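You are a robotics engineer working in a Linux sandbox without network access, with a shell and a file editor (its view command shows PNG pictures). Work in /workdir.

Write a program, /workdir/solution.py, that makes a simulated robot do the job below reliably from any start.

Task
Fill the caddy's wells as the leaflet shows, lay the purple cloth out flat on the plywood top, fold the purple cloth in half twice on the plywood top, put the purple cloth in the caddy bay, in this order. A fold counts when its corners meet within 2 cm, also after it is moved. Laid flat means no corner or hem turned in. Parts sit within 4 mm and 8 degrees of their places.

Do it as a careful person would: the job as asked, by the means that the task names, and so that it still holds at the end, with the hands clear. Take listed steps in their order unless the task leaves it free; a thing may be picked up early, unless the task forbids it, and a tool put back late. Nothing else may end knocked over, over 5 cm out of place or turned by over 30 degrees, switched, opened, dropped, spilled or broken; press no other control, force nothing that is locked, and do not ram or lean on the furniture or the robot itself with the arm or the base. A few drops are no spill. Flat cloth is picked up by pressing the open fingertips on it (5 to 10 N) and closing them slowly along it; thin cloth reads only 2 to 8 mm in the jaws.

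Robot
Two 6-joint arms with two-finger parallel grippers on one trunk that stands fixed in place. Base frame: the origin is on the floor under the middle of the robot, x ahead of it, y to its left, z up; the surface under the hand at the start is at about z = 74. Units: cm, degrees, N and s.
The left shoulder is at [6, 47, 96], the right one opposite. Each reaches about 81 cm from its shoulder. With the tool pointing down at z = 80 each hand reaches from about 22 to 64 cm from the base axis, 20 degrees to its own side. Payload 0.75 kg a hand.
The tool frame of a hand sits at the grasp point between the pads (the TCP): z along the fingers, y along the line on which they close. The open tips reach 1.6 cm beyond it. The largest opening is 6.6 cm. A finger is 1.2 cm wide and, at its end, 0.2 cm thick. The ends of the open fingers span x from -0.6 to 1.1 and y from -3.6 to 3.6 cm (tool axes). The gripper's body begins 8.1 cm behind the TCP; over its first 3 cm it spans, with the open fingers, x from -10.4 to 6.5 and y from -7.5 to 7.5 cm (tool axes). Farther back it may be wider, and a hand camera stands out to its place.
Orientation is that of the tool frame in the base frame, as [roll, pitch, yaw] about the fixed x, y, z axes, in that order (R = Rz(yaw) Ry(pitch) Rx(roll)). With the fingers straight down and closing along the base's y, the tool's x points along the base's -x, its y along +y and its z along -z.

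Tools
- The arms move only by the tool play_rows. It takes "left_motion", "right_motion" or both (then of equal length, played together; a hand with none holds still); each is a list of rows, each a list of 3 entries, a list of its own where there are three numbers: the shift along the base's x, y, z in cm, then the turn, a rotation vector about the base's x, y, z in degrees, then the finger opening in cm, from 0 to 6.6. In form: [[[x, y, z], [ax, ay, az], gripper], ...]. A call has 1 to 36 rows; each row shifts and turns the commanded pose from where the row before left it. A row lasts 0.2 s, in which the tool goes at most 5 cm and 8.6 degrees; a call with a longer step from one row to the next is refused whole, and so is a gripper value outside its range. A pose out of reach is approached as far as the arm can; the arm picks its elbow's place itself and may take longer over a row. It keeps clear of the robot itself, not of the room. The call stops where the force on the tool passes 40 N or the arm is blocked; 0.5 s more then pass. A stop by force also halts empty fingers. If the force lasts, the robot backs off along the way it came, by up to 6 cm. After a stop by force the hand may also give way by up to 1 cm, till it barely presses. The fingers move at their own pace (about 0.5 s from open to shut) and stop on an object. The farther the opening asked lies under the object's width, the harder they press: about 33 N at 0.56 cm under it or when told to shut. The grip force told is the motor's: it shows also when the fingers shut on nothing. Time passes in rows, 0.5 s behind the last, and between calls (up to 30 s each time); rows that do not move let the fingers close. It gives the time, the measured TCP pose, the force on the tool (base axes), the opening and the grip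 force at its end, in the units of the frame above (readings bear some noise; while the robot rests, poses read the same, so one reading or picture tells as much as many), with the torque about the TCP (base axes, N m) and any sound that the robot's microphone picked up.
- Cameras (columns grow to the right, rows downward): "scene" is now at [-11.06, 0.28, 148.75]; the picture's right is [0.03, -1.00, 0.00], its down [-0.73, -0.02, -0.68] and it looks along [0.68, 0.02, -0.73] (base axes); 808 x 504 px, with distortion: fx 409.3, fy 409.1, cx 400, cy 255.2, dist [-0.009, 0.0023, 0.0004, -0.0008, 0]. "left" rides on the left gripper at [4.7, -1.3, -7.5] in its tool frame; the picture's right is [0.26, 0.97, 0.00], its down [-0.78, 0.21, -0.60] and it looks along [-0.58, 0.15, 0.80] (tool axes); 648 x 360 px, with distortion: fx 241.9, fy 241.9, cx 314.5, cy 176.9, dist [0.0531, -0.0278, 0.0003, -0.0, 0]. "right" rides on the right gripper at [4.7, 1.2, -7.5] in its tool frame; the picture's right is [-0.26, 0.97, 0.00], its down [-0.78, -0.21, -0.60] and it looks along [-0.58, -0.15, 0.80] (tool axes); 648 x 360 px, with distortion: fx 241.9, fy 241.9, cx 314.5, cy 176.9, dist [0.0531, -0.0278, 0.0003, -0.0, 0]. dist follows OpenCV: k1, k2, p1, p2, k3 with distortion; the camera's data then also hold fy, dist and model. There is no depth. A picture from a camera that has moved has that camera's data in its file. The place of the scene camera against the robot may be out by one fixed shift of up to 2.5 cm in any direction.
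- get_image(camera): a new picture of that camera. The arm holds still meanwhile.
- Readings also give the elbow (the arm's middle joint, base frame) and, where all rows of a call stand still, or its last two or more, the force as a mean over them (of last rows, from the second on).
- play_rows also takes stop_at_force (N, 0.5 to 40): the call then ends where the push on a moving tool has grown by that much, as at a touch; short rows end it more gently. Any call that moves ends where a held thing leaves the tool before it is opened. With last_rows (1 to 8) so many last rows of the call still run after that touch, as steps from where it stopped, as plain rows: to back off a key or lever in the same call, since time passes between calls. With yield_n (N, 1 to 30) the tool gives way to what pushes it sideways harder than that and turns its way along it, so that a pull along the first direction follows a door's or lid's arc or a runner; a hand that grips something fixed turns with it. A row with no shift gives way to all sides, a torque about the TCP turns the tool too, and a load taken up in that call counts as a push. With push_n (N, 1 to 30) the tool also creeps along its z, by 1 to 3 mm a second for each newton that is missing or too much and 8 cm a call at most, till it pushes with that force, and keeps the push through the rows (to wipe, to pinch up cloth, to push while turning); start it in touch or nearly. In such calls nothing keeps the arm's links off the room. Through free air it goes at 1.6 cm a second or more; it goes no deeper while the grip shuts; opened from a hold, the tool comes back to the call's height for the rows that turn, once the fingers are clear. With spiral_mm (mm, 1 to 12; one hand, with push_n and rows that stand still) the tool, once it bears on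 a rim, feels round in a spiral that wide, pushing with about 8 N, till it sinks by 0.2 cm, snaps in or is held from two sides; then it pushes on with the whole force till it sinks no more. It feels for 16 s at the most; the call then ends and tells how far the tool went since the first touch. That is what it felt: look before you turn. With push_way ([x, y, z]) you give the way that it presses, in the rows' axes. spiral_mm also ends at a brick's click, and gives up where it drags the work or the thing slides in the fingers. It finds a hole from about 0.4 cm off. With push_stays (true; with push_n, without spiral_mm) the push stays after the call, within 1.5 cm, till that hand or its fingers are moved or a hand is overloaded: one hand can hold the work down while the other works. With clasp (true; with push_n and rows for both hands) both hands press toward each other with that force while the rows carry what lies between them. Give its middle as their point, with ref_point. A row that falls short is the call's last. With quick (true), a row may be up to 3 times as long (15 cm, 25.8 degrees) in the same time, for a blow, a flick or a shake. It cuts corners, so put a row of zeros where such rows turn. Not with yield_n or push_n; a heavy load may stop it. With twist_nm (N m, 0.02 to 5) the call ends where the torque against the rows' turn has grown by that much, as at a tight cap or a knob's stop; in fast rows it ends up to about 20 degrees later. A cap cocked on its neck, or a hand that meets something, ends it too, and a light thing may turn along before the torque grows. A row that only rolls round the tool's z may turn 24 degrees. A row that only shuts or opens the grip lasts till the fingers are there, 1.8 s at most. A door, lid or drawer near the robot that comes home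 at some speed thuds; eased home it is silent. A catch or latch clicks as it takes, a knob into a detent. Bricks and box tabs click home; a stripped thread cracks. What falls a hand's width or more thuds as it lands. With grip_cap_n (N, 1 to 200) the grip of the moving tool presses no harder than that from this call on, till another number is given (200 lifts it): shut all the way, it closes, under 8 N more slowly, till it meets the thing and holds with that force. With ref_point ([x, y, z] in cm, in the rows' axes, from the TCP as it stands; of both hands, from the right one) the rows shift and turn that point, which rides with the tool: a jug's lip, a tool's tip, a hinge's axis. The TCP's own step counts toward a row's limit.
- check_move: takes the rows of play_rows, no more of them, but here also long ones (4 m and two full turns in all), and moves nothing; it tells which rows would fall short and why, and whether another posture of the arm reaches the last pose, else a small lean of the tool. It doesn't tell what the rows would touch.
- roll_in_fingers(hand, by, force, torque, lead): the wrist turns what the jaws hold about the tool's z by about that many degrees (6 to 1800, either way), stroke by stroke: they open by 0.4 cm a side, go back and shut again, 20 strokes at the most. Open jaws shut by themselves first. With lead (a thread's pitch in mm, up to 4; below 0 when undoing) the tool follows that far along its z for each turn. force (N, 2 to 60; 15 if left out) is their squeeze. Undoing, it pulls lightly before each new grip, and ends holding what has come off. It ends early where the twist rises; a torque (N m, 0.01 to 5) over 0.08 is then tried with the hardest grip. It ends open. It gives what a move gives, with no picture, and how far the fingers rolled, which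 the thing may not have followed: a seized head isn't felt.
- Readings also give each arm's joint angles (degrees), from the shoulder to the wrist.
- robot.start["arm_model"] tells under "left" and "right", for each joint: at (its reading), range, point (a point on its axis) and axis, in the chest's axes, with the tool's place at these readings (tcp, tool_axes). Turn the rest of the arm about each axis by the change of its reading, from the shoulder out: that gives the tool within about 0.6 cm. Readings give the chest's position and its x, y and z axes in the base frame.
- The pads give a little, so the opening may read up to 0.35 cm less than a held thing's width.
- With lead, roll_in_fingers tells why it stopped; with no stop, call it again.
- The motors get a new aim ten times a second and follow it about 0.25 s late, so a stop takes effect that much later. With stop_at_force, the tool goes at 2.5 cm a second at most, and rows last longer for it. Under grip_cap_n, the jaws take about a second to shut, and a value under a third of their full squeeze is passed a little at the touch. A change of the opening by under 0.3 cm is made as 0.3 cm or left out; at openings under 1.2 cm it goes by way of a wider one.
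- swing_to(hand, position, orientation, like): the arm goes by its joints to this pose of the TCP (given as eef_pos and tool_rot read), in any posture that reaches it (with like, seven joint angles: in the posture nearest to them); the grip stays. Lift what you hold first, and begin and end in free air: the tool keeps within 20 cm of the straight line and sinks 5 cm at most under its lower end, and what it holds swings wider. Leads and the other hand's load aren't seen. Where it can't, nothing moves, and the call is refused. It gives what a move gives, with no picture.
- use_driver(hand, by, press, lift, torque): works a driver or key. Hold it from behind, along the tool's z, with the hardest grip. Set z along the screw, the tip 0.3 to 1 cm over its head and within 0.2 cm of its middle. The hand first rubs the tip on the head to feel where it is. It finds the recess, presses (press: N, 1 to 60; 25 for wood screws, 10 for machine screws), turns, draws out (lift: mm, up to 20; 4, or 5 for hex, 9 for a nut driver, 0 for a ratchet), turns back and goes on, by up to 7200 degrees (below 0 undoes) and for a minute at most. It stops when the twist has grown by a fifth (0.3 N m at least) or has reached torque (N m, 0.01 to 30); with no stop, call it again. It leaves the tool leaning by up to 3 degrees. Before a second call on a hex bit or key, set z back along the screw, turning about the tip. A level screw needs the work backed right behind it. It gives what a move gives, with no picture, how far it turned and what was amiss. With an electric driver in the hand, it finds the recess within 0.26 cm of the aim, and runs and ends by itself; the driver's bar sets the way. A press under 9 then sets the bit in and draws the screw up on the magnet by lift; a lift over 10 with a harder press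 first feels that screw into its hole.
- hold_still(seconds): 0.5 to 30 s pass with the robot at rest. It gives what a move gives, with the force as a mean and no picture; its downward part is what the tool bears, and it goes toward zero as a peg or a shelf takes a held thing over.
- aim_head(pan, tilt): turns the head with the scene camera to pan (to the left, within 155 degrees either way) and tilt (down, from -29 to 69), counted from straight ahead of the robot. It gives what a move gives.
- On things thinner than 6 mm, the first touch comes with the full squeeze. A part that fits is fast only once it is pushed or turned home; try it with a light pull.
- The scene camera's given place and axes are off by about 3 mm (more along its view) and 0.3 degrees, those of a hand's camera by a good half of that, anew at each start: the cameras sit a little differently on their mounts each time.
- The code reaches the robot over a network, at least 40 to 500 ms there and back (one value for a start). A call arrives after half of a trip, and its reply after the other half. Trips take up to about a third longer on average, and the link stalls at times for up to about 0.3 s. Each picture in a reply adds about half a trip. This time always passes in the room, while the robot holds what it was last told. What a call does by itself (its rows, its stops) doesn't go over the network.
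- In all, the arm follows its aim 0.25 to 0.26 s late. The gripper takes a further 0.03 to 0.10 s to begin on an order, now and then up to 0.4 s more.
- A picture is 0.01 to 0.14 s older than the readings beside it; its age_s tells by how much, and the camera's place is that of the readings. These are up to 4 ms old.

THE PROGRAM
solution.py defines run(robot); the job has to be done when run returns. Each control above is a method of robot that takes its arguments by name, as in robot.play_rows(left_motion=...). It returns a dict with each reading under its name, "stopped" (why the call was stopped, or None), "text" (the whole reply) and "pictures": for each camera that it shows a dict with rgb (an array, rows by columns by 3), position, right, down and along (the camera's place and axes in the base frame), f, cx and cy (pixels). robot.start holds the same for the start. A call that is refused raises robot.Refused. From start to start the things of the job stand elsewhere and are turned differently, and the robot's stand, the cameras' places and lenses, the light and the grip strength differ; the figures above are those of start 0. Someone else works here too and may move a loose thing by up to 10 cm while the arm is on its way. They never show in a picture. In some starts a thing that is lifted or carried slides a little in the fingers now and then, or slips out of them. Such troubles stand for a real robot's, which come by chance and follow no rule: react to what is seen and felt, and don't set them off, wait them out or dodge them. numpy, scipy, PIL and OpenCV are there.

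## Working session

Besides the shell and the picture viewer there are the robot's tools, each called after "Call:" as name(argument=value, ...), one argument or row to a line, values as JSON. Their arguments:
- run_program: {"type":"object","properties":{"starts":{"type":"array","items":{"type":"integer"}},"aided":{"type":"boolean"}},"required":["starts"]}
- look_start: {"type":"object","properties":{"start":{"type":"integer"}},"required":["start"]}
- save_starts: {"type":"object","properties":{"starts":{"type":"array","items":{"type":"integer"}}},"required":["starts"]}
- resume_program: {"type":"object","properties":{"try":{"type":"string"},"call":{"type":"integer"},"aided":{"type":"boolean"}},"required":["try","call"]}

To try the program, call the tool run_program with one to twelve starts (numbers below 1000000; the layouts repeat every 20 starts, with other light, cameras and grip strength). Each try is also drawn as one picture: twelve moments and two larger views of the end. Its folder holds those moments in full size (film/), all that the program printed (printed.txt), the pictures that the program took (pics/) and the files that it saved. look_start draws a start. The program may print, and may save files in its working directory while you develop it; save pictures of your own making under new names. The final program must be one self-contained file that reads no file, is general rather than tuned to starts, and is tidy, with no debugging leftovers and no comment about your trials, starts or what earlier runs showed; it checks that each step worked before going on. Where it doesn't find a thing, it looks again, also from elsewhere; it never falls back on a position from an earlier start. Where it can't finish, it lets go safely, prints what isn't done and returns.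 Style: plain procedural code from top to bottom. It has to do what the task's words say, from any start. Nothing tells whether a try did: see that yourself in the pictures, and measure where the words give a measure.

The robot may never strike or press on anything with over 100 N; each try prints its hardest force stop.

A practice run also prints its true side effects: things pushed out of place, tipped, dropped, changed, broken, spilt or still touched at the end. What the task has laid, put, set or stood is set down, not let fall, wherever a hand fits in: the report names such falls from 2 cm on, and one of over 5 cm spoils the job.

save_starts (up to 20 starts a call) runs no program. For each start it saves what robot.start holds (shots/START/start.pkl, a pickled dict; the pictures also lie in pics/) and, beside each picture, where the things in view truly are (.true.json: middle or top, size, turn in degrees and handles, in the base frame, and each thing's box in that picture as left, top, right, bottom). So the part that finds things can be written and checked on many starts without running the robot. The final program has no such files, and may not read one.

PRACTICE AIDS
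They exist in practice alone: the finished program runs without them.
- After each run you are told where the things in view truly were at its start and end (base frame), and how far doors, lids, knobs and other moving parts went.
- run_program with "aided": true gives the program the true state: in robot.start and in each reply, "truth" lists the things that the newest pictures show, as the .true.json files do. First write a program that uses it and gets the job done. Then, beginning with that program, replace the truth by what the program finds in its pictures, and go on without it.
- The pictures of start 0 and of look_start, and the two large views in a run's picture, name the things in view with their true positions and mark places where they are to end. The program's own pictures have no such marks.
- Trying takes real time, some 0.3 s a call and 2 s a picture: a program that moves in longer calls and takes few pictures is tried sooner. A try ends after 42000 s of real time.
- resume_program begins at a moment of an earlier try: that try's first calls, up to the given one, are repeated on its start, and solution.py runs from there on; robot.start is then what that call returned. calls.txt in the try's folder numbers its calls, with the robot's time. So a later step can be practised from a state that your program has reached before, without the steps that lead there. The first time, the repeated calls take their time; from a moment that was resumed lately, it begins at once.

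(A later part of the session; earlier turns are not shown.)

View /workdir/tmp/a.png

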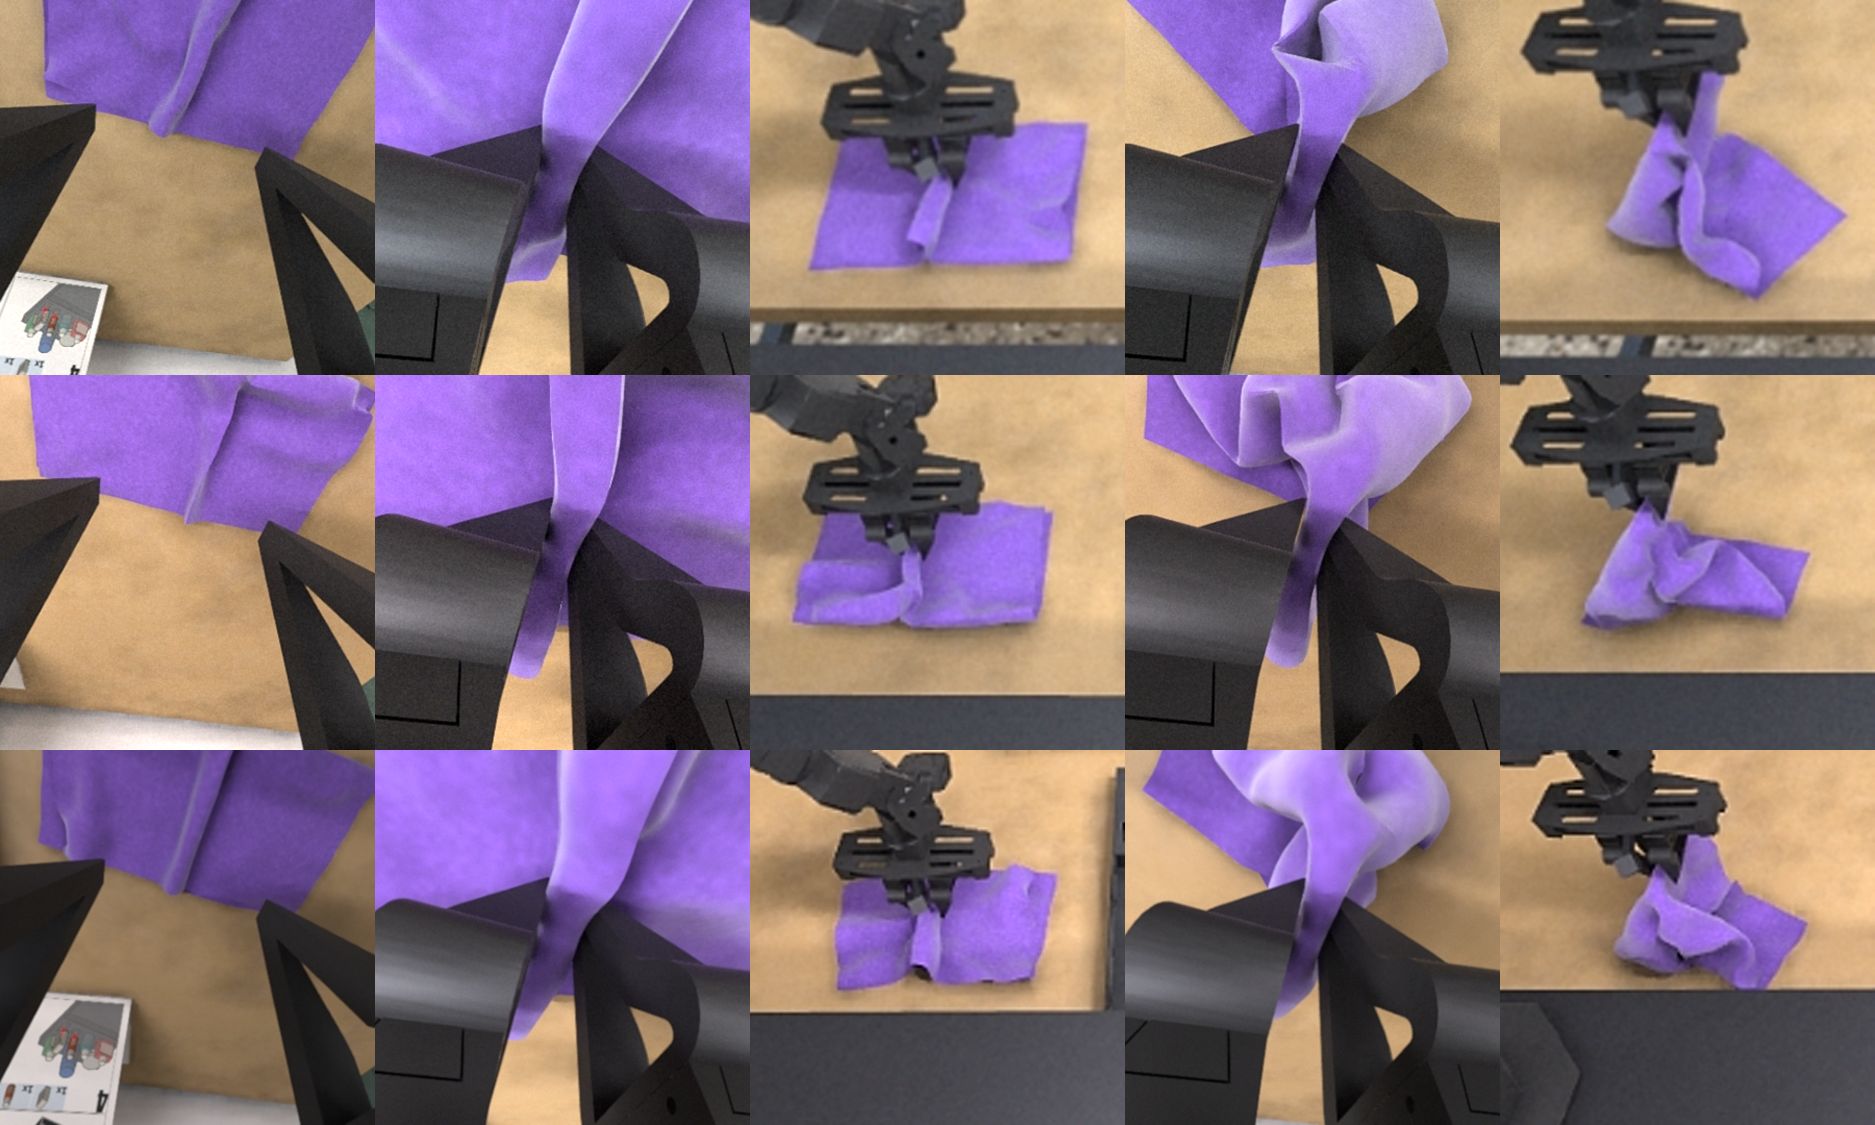

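```bash
cd /workdir
cat t36.py | head -30; cat dev0.py; cat src/calib.py; sed -n 1,50p src/colours.py; cat fake4.py
```

```text
# planner on recorded outlines of run 010
from dev0 import *
import glob
def mkjob(d):
    R=recs('runs/'+d,False)
    r=[r for r in R if r['name']=='get_image' and 'scene' in r['reply']['pictures']][0]
    for p in R[0]['reply']['pictures'].values(): getrgb(p)
    rob=types.SimpleNamespace(start=R[0]['reply'],aim_head=lambda **k:R[0]['reply'],get_image=lambda camera:(getrgb(r['reply']['pictures']['scene']),r['reply'])[1])
    job=new_job(rob);assert find_caddy(job);job['seated']=set(PARTS)
    return job,R
def tile(job,cam,o,cloth,plan,label,size=300):
    b=job['caddy']['pos'];x0,y0,W=18,b[1]+4,74;cell=W/size;H=int(size*.8)
    im=top_view(cam,cam['rgb'],(x0,x0+H*cell-cell/2),(y0,y0+W-cell/2),74.2,cell)[0][::-1,::-1].copy()
    im=np.clip(im*(150/max(np.percentile(im.mean(2),70),1)),0,255).astype(np.uint8)
    px=lambda p:(int(size-1-(p[1]-y0)/cell),int(H-1-(p[0]-x0)/cell));pc=lambda z:px((z.real,z.imag))
    if cloth:
        cv2.polylines(im,[np.array([px(p) for p in box_corners(*cloth['square'],(30,30))])],True,(0,255,255),1)
        for p,n,l in zip(cloth['rim']+cloth['middle'],cloth['normal'],cloth['lack']):
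            if l>0: cv2.line(im,pc(p),pc(p+n*l),(255,255,255),1)
    for e,c in zip(plan or [],((255,0,0),(255,160,0),(0,120,0))):
        if abs(e[0]-e[1])>0: cv2.circle(im,pc(e[0]),3,c,1);cv2.line(im,pc(e[0]),pc(e[1]),c,1)
    cv2.putText(im,label,(3,12),0,0.42,(255,255,0),1)
    return im
if __name__=='__main__':
    out=[]
    for d in sys.argv[1:]:
        job,R=mkjob(d);last=R[0]['reply'];n=0
        for i,r in enumerate(R):
            if 'left_eef_pos' in r['reply']: last=r['reply']
            if r['name']=='get_image' and 'scene' in r['reply']['pictures'] and last['left_eef_pos'][1]>54 and last['left_eef_pos'][0]<36:
import time,types,sys,lib0,pickle
from runlib import *
for _f in open('/workdir/src/ORDER').read().split(): exec(compile(open(f'/workdir/src/{_f}.py').read(),_f+'.py','exec'))
np.set_printoptions(precision=2,suppress=True,linewidth=200)
def note(*a): pass
def grid(ims,cols,f='tmp/a.png'):
    H=max(i.shape[0] for i in ims);W=max(i.shape[1] for i in ims)
    ims=[np.pad(i,((0,H-i.shape[0]),(0,W-i.shape[1]),(0,0))) for i in ims]
    while len(ims)%cols: ims.append(ims[0]*0)
    cv2.imwrite(f,np.vstack([np.hstack(ims[k:k+cols]) for k in range(0,len(ims),cols)])[:,:,::-1])
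def cloth_tile(cam,t,label,size=260,half=24,shift=0):
    o=outline_of(cam,74.3)
    if o is None: return np.zeros((size,size,3),np.uint8)
    c=(o.max(0)+o.min(0))/2;cell=2*half/size
    im=top_view(cam,cam['rgb'],(c[0]-half,c[0]+half-cell/2),(c[1]-half,c[1]+half-cell/2),74.3,cell)[0][::-1,::-1].copy()
    im=np.clip(im*(150/max(np.percentile(im.mean(2),80),1)),0,255).astype(np.uint8)
    px=lambda p:tuple(int(round(v)) for v in (size-1-(p[1]-c[1]+half)/cell,size-1-(p[0]-c[0]+half)/cell))
    for p in o[::4]: cv2.circle(im,px(p),0,(255,255,255),-1)
    for k in tips_of(o):
        cv2.line(im,px(k['xy']),px(k['xy']+direction(k['inward'])*2),(255,0,0),1);cv2.putText(im,'%d'%k['angle'],px(k['xy']-direction(k['inward'])*2+[-.5,1.5]),0,.33,(0,0,0),1)
    if t:
        for j,p in enumerate(np.array(t['own_corners'])+shift): cv2.circle(im,px(p),3,(0,255,0),1)
    cv2.putText(im,'%s %.2f/%s'%(label,area_of(o)/784,t['lies_open'] if t else ''),(3,12),0,.42,(255,255,0),1)
    return im
def cloth_of(r):
    t=[t for t in r['reply'].get('truth',[]) if t['name']=='purple cloth'];return t[0] if t else None
def square_tile(cam,t,label,size=260,half=26):
    o=outline_of(cam,74.3)
    im=cloth_tile(cam,t,label,size,half)
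    if o is None: return im
    c=(o.max(0)+o.min(0))/2;cell=2*half/size
    px=lambda p:tuple(int(round(v)) for v in (size-1-(p[1]-c[1]+half)/cell,size-1-(p[0]-c[0]+half)/cell))
    m,yaw,sc=fit_square(o)
    cv2.polylines(im,[np.array([px(p) for p in box_corners(m,yaw,(28,28))])],True,(0,255,255),1)
    G=gaps_of(o,m,yaw)
    cv2.putText(im,'%.0f %s'%(sc,[round(g['depth'],1) for g in G[:4]]),(3,size-5),0,.42,(0,0,0),1)
    return im


# ------------------------------------------ fitting the arms to the caddy

# Views of the caddy for an arm: turn from the line shoulder-caddy, tilt of the tool, distance of the camera.
CALIBRATION_VIEWS = [(0, 12, 29), (-65, 8, 26), (-35, 32, 23), (0, 40, 31), (35, 32, 23), (65, 8, 26)]


def find_caddy(job):
    """Find the caddy, the top and the leaflet in the scene picture, trying other head poses if need be."""
    for pan, tilt in ((0, 49), (-12, 45), (12, 54), (0, 40)):
        take_readings(job, job["robot"].aim_head(pan=pan, tilt=tilt))
        job["scene_error"] = np.zeros(6)
        cam = scene_look(job)
        fitted, caddy, _, count, share = fit_caddy(cam, search_caddy(cam, job["table"]),
                                                   [0.01, 0.01, 1.5, 0.3, 0.3, 0.01, 3, 3, 5], (4, 3, 2, 2))
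        note("caddy", caddy["pos"], caddy["yaw"], count, share)
        if count > 120 and share > 0.6:
            job["caddy"] = caddy
            job["scene_error"] = np.r_[fitted["pos"] - cam["pos"], vec_rot(fitted["axes"].T @ cam["axes"])]
            job["light"]["scene"] = fitted["light"] = light_of(fitted, beside_caddy(job))
            if fitted["light"] and find_top(job, fitted):
                return True
    return False


def add_sighting(job, cam, settled):
    """Fit the hand's camera to the caddy it sees, and the arm's errors to all such fits."""
    arm = job[cam["hand"]]
    spread = [0.6] * 3 + [1.5] * 3 if settled else [1.8] * 3 + [4.0] * 3
    start = coarse_turn(cam, job["caddy"], 3.0 if settled else 10.5)
    fitted, _, information, count, share = fit_caddy(cam, job["caddy"], spread + [1e-3] * 3, start=start)
    if count < 150 or share < 0.65:
        note("no sighting", count, share)
        return False
    doubt = 0.3 * np.linalg.inv(information + 1e-3 * np.eye(6)) + np.diag([0.02] * 3 + [0.05] * 3) ** 2
    sightings = arm["sightings"] + [(cam["q"], fitted["pos"], fitted["axes"], np.linalg.cholesky(np.linalg.inv(doubt)).T)]
    errors, misses = fit_errors(cam["hand"], arm["errors"], arm["mount"], sightings)
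    note("sighting", count, share, "shift", fitted["pos"] - cam["pos"], "misses", misses.round(1))
    if misses.max() > 7:
        return False
    arm.update(errors=errors, sightings=sightings)
    return True


def calibration_pose(job, hand, swing, tilt, distance):
    """The reachable pose, high over the parts, that is nearest to the wanted view of the caddy."""
    target = caddy_point(job["caddy"], 6, 0, CADDY_HEIGHT)
    toward = heading(target - SHOULDER[hand])
    best = (np.inf, None)
    for share in (1.0, 0.8, 0.6, 0.4):
        for more_tilt in (0, 7, 14, 21, 28):
            for farther in (0, 3, 6, 10, 15):
                pos, rot = viewing_pose(job, hand, target, distance + farther,
                                        tool_rot(toward + swing * share, tilt + more_tilt))
                cost = 30 * (1 - share) + 0.5 * more_tilt + farther
                if (cost < best[0] and pos[2] > job["table"] + 18 and 23 < pos[0] < target[0] + 7
                        and joint_margin(joints_at(job, hand, pos, rot)) > 3):
                    best = (cost, (pos, rot))
    return best[1]


def calibrate(job, hand):
    """Look at the caddy from several sides to learn where the hand truly is."""
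    lights = []
    for view in CALIBRATION_VIEWS:
        pose = calibration_pose(job, hand, *view)
        if pose is not None:
            cross_to(job, hand, pose, FULL_OPEN, rest=2)
            cam = hand_look(job, hand)
            add_sighting(job, cam, len(job[hand]["sightings"]) >= 3)
            lights.append(light_of(placed_camera(job, cam), beside_caddy(job)))
    lights = [light for light in lights if light]
    if lights:
        job["light"][hand] = (np.median([light[0] for light in lights], 0), np.median([light[1] for light in lights]))
    return len(job[hand]["sightings"]) >= 3 and bool(lights)


# ----------------------------------------------------------------- colours

# Tints are red and blue against green, as logarithms, counted from grey; a hue is the tint's direction.
WOOD_TINT = np.array([0.17, -0.30], np.float32)
WOOD, DARK, GREY, PALE, UNSEEN, PURPLE = range(6)
HUES = {"blue": (100, 157, 0.3), "teal": (157, 199, 0.3), "green": (199, 255, 0.3),
        "tin": (255, 292, 0.6), "orange": (292, 327, 0.6), "red": (327, 380, 0.5)}
COLOUR = {name: PURPLE + 1 + k for k, name in enumerate(HUES)}


def tints(cam, neutral):
    rgb = cv2.GaussianBlur(cam["rgb"].astype(np.float32), (0, 0), 0.7) + 4
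    return np.log(rgb[..., [0, 2]] / rgb[..., 1:2]) - neutral


def grey_of(cam):
    return cv2.GaussianBlur(cam["rgb"].astype(np.float32).mean(2), (0, 0), 0.6)


def light_of(cam, points):
    """The camera's colour cast and the top's brightness, read from the wood at these points; None if too few show it."""
    pixels = project(cam, points)
    pixels = pixels[visible(cam, pixels) & ((points - cam["pos"]) @ cam["axes"][2] > 3)]
    if len(pixels) < 60:
        return None
    values, levels = sample(tints(cam, WOOD_TINT), pixels), sample(grey_of(cam), pixels)
    near = (np.linalg.norm(values, axis=1) < 0.28) & (levels > 0.6 * np.percentile(levels, 80))
    return (np.median(values[near], 0), float(np.median(levels[near]))) if near.sum() >= 40 else None


def colour_classes(cam):
    """Each pixel as wood, dark, grey, pale, purple, or the colour of one of the parts."""
    cast, level = cam["light"]
    tint, brightness = tints(cam, cast), grey_of(cam) / level
    hue = np.degrees(np.arctan2(tint[..., 1], tint[..., 0]))
    strength = np.linalg.norm(tint, axis=2)
    classes = np.where(tint @ WOOD_TINT > 0.55 * WOOD_TINT @ WOOD_TINT, WOOD, PALE).astype(np.uint8)
    classes[(brightness < 0.85) & (classes == PALE)] = GREY
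    classes[(brightness < 0.25) | ((brightness < 0.42) & (classes == GREY))] = DARK
    classes[(hue > 20) & (hue < 100) & (strength > 0.3) & (brightness > 0.15)] = PURPLE
    for name, (first, last, least) in HUES.items():
        classes[((hue - first) % 360 < last - first) & (strength > least) & (brightness > 0.12)] = COLOUR[name]
    if "hidden" in cam:
        classes[cam["hidden"] > 0] = UNSEEN
    return classes
# dry run of the cloth steps with a drawn cloth: fake4.py LAYOUT
import sys,os,numpy as np,lib0,cv2
src=open('/workdir/solution.py').read();G={};exec(compile(src,'solution.py','exec'),G)
S,T=lib0.load(int(sys.argv[1]));os.chdir('/tmp')
A=np.array
st={'poly':A([[38,20],[55,24],[50,38],[40,36.]]),'n':0}
class Fake:
    class Refused(Exception): pass
    def __init__(s):
        s.start=dict(S,truth=list(T.values()))
        s.pose={h:G['reading'](s.start,h) for h in ('left','right')};s.cmd=dict(s.pose);s.g={'left':6.6,'right':6.6};s.t=0;s.first=True
        s.mount={}
        for h in s.pose:
            c=G['camera_of'](S['pictures'][h]);p,r=s.pose[h];s.mount[h]=(r.T@(c['pos']-p),c['axes']@r)
    def rep(s):
        d=dict(t=s.t,stopped=None,text='',pictures={},truth=list(T.values()))
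        for h,(p,r) in s.pose.items():
            d.update({h+'_eef_pos':list(p),h+'_tool_rot':list(G['Rotation'].from_matrix(r).as_euler('xyz',degrees=True)),h+'_opening':max(.2,s.g[h]),h+'_contact_force':[0,0,0],h+'_gripper_force':0})
        return d
    def play_rows(s,**k):
        n=0
        for h in s.pose:
            rows=k.get(h+'_motion',[]);assert len(rows)<=36;n=max(n,len(rows))
            for a,b,g in rows:
                assert np.linalg.norm(a)<=5 and np.linalg.norm(b)<=8.6 and 0<=g<=6.6,(a,b,g)
                s.cmd[h]=(s.cmd[h][0]+a,G['rot_vec'](b)@s.cmd[h][1]);s.g[h]=g
                qc=G['inverse'](h,*s.cmd[h]);q=G['inverse'](h,*s.pose[h]);one=np.ones(6)
                s.pose[h]=G['forward'](h,np.clip(q,qc-G['joint_lead'](qc,one),qc-G['joint_lead'](qc,-one)))
                st.setdefault('track',[]).append((h,s.pose[h],g))
        s.t+=.2*n+.6
        return s.rep()
    def aim_head(s,**k): return s.rep()
    def hold_still(s,**k): return s.rep()
    def get_image(s,camera):
        p=dict(S['pictures'][camera])
        if s.first: s.first=False
        else:
            if camera!='scene':
                pos,rot=s.pose[camera];m=s.mount[camera];ax=m[1]@rot.T
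                p.update(position=pos+rot@m[0],right=ax[0],down=ax[1],along=ax[2])
            cam=G['camera_of'](p);im=np.full(p['rgb'].shape,(200,170,125),np.uint8);im[:30]=120
            P=st['poly'];P=np.vstack([np.linspace(a,b,20) for a,b in zip(P,np.roll(P,-1,0))])
            if camera=='scene': cam=G['moved'](cam,st['job']['scene_error'])
            cv2.fillPoly(im,[(G['project'](cam,np.c_[P,np.full(len(P),74.2)])*8).astype(np.int32)],(120,70,150),cv2.LINE_AA,3);p['rgb']=im
        return dict(s.rep(),pictures={camera:p})
def after(name,fn):
    f=G[name]
    def g(job,*a):
        st['job']=job;t0=job['time'];r=f(job,*a);fn(job,r,*a);print(name,round(job['time']-t0,1),r if name!='find_caddy' else '');return r
    G[name]=g
box=G['box_corners']
G['calibrate']=lambda job,h:True
after('find_caddy',lambda *a:0)
after('folding_place',lambda job,r:st.update(goal=r))
after('hang_and_lay',lambda job,*a:st.update(poly=A([[26,45],[54,33],[66,45],[54,57.]])))
def slid(job,*a):
    st['n']+=1;st['poly']=box(A([45,40]),20,(30,30)) if st['n']==1 else box(st['goal'][0]+[.5,.4],2,(30,30))
after('slide',slid)
after('fold_once',lambda job,*a:st.update(poly=box(A([max(29.5,G['near_edge'](job)+1)+7,st['goal'][0][1]+1]),1,(14.8,29.7))))
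after('fold_again',lambda job,*a:st.update(poly=box(G['bay_middle'](job)+[-2.5,21.8],1,(14.8,14.8))))
after('put_in_bay',lambda job,*a:st.update(poly=box(G['bay_middle'](job)+[0,0],1,(14.8,14.8))))
if os.path.exists('log.txt'): os.remove('log.txt')
G['run'](Fake())
job=st['job'];worst={}
for h,(p,r),g in st['track']:
    P=p+G['hand_points'](round(g,1))@r.T
    for k,v in (('things',G['clearance'](job,P).min()),('caddy',G['caddy_distance'](job,P).min()),('margin',G['joint_margin'](G['inverse'](h,p,r)))):
        if v<worst.get((h,k),(99,))[0]: worst[h,k]=(round(float(v),1),p.round(0).tolist())
print(worst)
```

```bash
cd /workdir && cat src/camera.py | sed -n 1,139p; python3 mont.py tmp/a.png 3 0.75 shots/0/pics/*scene.png shots/2/pics/*scene.png shots/6/pics/*scene.png shots/3/pics/*scene.png shots/1/pics/*scene.png shots/15/pics/*scene.png 2>&1 | tail -2; ls shots/0 shots/0/pics
```

```text
# ----------------------------------------------------------------- cameras

def camera_of(picture):
    """The picture with its camera's place and axes as arrays."""
    axes = np.array([picture["right"], picture["down"], picture["along"]], float)
    u, _, vt = np.linalg.svd(axes)
    return {"rgb": picture["rgb"], "pos": np.array(picture["position"], float), "axes": u @ vt,
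            "f": np.array([picture["f"], picture.get("fy", picture["f"])], float),
            "centre": np.array([picture["cx"], picture["cy"]], float),
            "dist": np.array(picture.get("dist", np.zeros(5)), float)}


def distort(cam, x, y):
    k1, k2, p1, p2, k3 = cam["dist"]
    r2 = np.minimum(x * x + y * y, 2.6)
    gain = 1 + r2 * (k1 + r2 * (k2 + r2 * k3))
    return (x * gain + 2 * p1 * x * y + p2 * (r2 + 2 * x * x),
            y * gain + p1 * (r2 + 2 * y * y) + 2 * p2 * x * y)


def project(cam, points):
    local = (np.asarray(points, float) - cam["pos"]) @ cam["axes"].T
    depth = np.maximum(local[..., 2], 0.3)
    return np.stack(distort(cam, local[..., 0] / depth, local[..., 1] / depth), -1) * cam["f"] + cam["centre"]


def rays(cam, pixels):
    seen = (np.asarray(pixels, float) - cam["centre"]) / cam["f"]
    x, y = seen[..., 0], seen[..., 1]
    for _ in range(8):
        dx, dy = distort(cam, x, y)
        x, y = x + seen[..., 0] - dx, y + seen[..., 1] - dy
    return np.stack([x, y, np.ones_like(x)], -1) @ cam["axes"]


def on_plane(cam, pixels, z):
    """Where the pixels' rays meet the level plane at height z."""
    way = rays(cam, pixels)
    return cam["pos"] + way * ((z - cam["pos"][2]) / np.minimum(way[..., 2], -1e-3))[..., None]


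def sample(image, pixels):
    pixels = np.asarray(pixels, np.float32)
    flat = pixels.reshape(-1, 2)
    padded = np.zeros((-(-len(flat) // 1024) * 1024, 2), np.float32)
    padded[:len(flat)] = flat
    values = cv2.remap(image, padded.reshape(-1, 1024, 2), None, cv2.INTER_LINEAR, borderMode=cv2.BORDER_REPLICATE)
    return values.reshape((-1,) + image.shape[2:])[:len(flat)].reshape(pixels.shape[:-1] + image.shape[2:])


def in_picture(cam, pixels, margin=2):
    rows, cols = cam["rgb"].shape[:2]
    u, v = pixels[..., 0], pixels[..., 1]
    return (u >= margin) & (u <= cols - 1 - margin) & (v >= margin) & (v <= rows - 1 - margin)


def moved(cam, change):
    """The camera shifted (cm) and turned about its own place (degrees)."""
    return dict(cam, pos=cam["pos"] + change[:3], axes=cam["axes"] @ rot_vec(change[3:]).T)


FINGER_SHAPES = ([(0.0, -0.2, 1.75), (1.3, -0.2, 1.75), (0.0, 0.3, 1.75), (1.3, 0.3, 1.75), (2.5, 0.2, -4.0),
                  (2.5, 2.2, -4.0), (-0.5, -0.1, -4.0), (-0.5, 2.2, -4.0)],
                 [(2.5, 0.2, -3.9), (2.5, 2.6, -3.9), (-0.5, -0.1, -3.9), (-0.5, 2.6, -3.9), (3.1, 0.2, -4.9),
                  (3.1, 2.8, -4.9), (2.9, 0.2, -6.3), (2.9, 2.8, -6.3), (-1.5, -0.1, -7.5), (-1.5, 2.8, -7.5)])


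def blot(mask, cam, corners, grow=0):
    """Mark in mask what the convex body with these corners covers."""
    corners = np.asarray(corners, float)
    depth = (corners - cam["pos"]) @ cam["axes"][2]
    if depth.max() < 0.3:
        return
    hull = cv2.convexHull(np.clip(project(cam, corners), -3000, 3000).round().astype(np.int32))
    cv2.fillConvexPoly(mask, hull, 1)
    if grow:
        cv2.polylines(mask, [hull], True, 1, 2 * grow)


def finger_mask(cam, pos, rot, opening):
    mask = np.zeros(cam["rgb"].shape[:2], np.uint8)
    for side in (-1, 1):
        for shape in FINGER_SHAPES:
            corners = (np.array(shape) + [0, opening / 2, 0]) * [1, side, 1]
            blot(mask, cam, pos + corners @ rot.T, 3)
    return mask


def visible(cam, pixels):
    """Which pixels lie in the picture and are not hidden."""
    seen = in_picture(cam, pixels, 3)
    if "hidden" in cam:
        u, v = np.where(seen[..., None], pixels, 0).round().astype(int).T
        seen &= cam["hidden"][v, u].T == 0
    return seen


def edge_pixels(cam, edges):
    """Pixels of model edge points, and their normals in the picture."""
    pixels = project(cam, edges[:, :3])
    along = project(cam, edges[:, :3] + 0.02 * edges[:, 3:6]) - pixels
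    normal = np.stack([along[:, 1], -along[:, 0]], 1) / np.maximum(np.linalg.norm(along, axis=1), 1e-9)[:, None]
    outward = project(cam, edges[:, :3] + 0.02 * edges[:, 6:9]) - pixels
    return pixels, normal * np.sign(np.sum(normal * outward, 1))[:, None]


def profiles(image, pixels, normals, reach):
    """The image's values across each edge point, in half-pixel steps, averaged a little along the edge."""
    steps = np.arange(-reach - 1, reach + 1.01, 0.5)
    line = pixels[:, None] + normals[:, None] * steps[:, None]
    side = normals[:, None, ::-1] * [1, -1]
    return steps[2:-2], sum(sample(image, line + k * side) for k in (-1, 0, 1)) / 3


def best_peak(steps, strength):
    """Place and height of the strongest inner peak of each row, nearer peaks preferred."""
    inner = strength[:, 1:-1]
    peaks = np.where((inner >= strength[:, :-2]) & (inner >= strength[:, 2:]), inner, 0)
    best = np.argmax(peaks * (1 - 0.5 * (steps[1:-1] / steps[-1]) ** 2), 1)
    rows = np.arange(len(best))
    before, top, after = strength[rows, best], strength[rows, best + 1], strength[rows, best + 2]
    fine = np.clip(0.5 * (after - before) / np.maximum(2 * top - before - after, 1e-6), -0.5, 0.5)
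    return steps[best + 1] + 0.5 * fine, peaks[rows, best]


def solve_edges(pixels_of, values, goal, normals, weights, information, middle, scale):
    """Robust Gauss-Newton: bring the model's pixels onto the found edges, under a Gaussian prior."""
    for _ in range(3):
        now = pixels_of(values)
        miss = np.sum((goal - now) * normals, 1)
        slopes = np.stack([np.sum((pixels_of(values + 1e-3 * e) - now) * normals, 1) / 1e-3
                           for e in np.eye(len(values))], 1)
        trust = weights / (1 + (miss / scale) ** 2) ** 2
        gained = slopes.T @ (slopes * trust[:, None])
        values = values + np.linalg.solve(gained + information,
                                          slopes.T @ (trust * miss) + information @ (middle - values))
    return values, gained, miss
shots/0:
pics
start.pkl

shots/0/pics:
000_left.json
000_left.png
000_left.true.json
000_right.json
000_right.png
000_right.true.json
000_scene.json
000_scene.png
000_scene.true.json
```

```bash
cd /workdir; ls; cat src/ORDER; wc -l src/*.py; cat mk.sh
```

```text
__pycache__
capt.py
cv.py
dev0.py
exp_c1.py
exp_c2.py
exp_c3.py
exp_c4.py
exp_c5.py
exp_cal.py
exp_common.py
exp_common2.py
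exp_common3.py
exp_common4.py
exp_common5.py
exp_f1.py
exp_f2.py
exp_f3.py
exp_f4.py
exp_f5.py
exp_f6.py
exp_f7.py
exp_f8.py
exp_fine.py
exp_i1.py
exp_k1.py
exp_k2.py
exp_m1.py
fake.py
fake2.py
fake3.py
fake4.py
fv.py
jobat.py
kv.py
lib0.py
mk.sh
mkres.py
mont.py
pics
pp.py
pv.py
runlib.py
runs
rv.py
sc.py
shots
sm.py
solution.py
src
start0
t1.py
t10.py
t11.py
t12.py
t13.py
t14.py
t15.py
t16.py
t17.py
t18.py
t19.py
t2.py
t20.py
t21.py
t22.py
t23.py
t24.py
t25.py
t26.py
t27.py
t28.py
t29.py
t3.py
t30.py
t31.py
t32.py
t33.py
t34.py
t35.py
t36.py
t37.py
t38.py
t39.py
t4.py
t5.py
t6.py
t7.py
t8.py
t9.py
tcal.py
tmp
tv.py
txt.py
base camera colours caddy items room partsee motion calib grasp fill clothsee touch flatten fold
   189 src/base.py
   159 src/caddy.py
    76 src/calib.py
   139 src/camera.py
   125 src/clothsee.py
    47 src/colours.py
   130 src/dev.py
   349 src/fill.py
   230 src/flatten.py
   174 src/fold.py
   102 src/grasp.py
   119 src/items.py
   283 src/motion.py
   189 src/partsee.py
   146 src/room.py
   125 src/touch.py
  2582 total
#!/bin/sh
# mk.sh exp.py : dev build
cd /workdir
cat $(for m in $(cat src/ORDER); do echo src/$m.py; done) src/dev.py "$@" > solution.py && python3 -m py_compile solution.py && wc -l solution.py
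```

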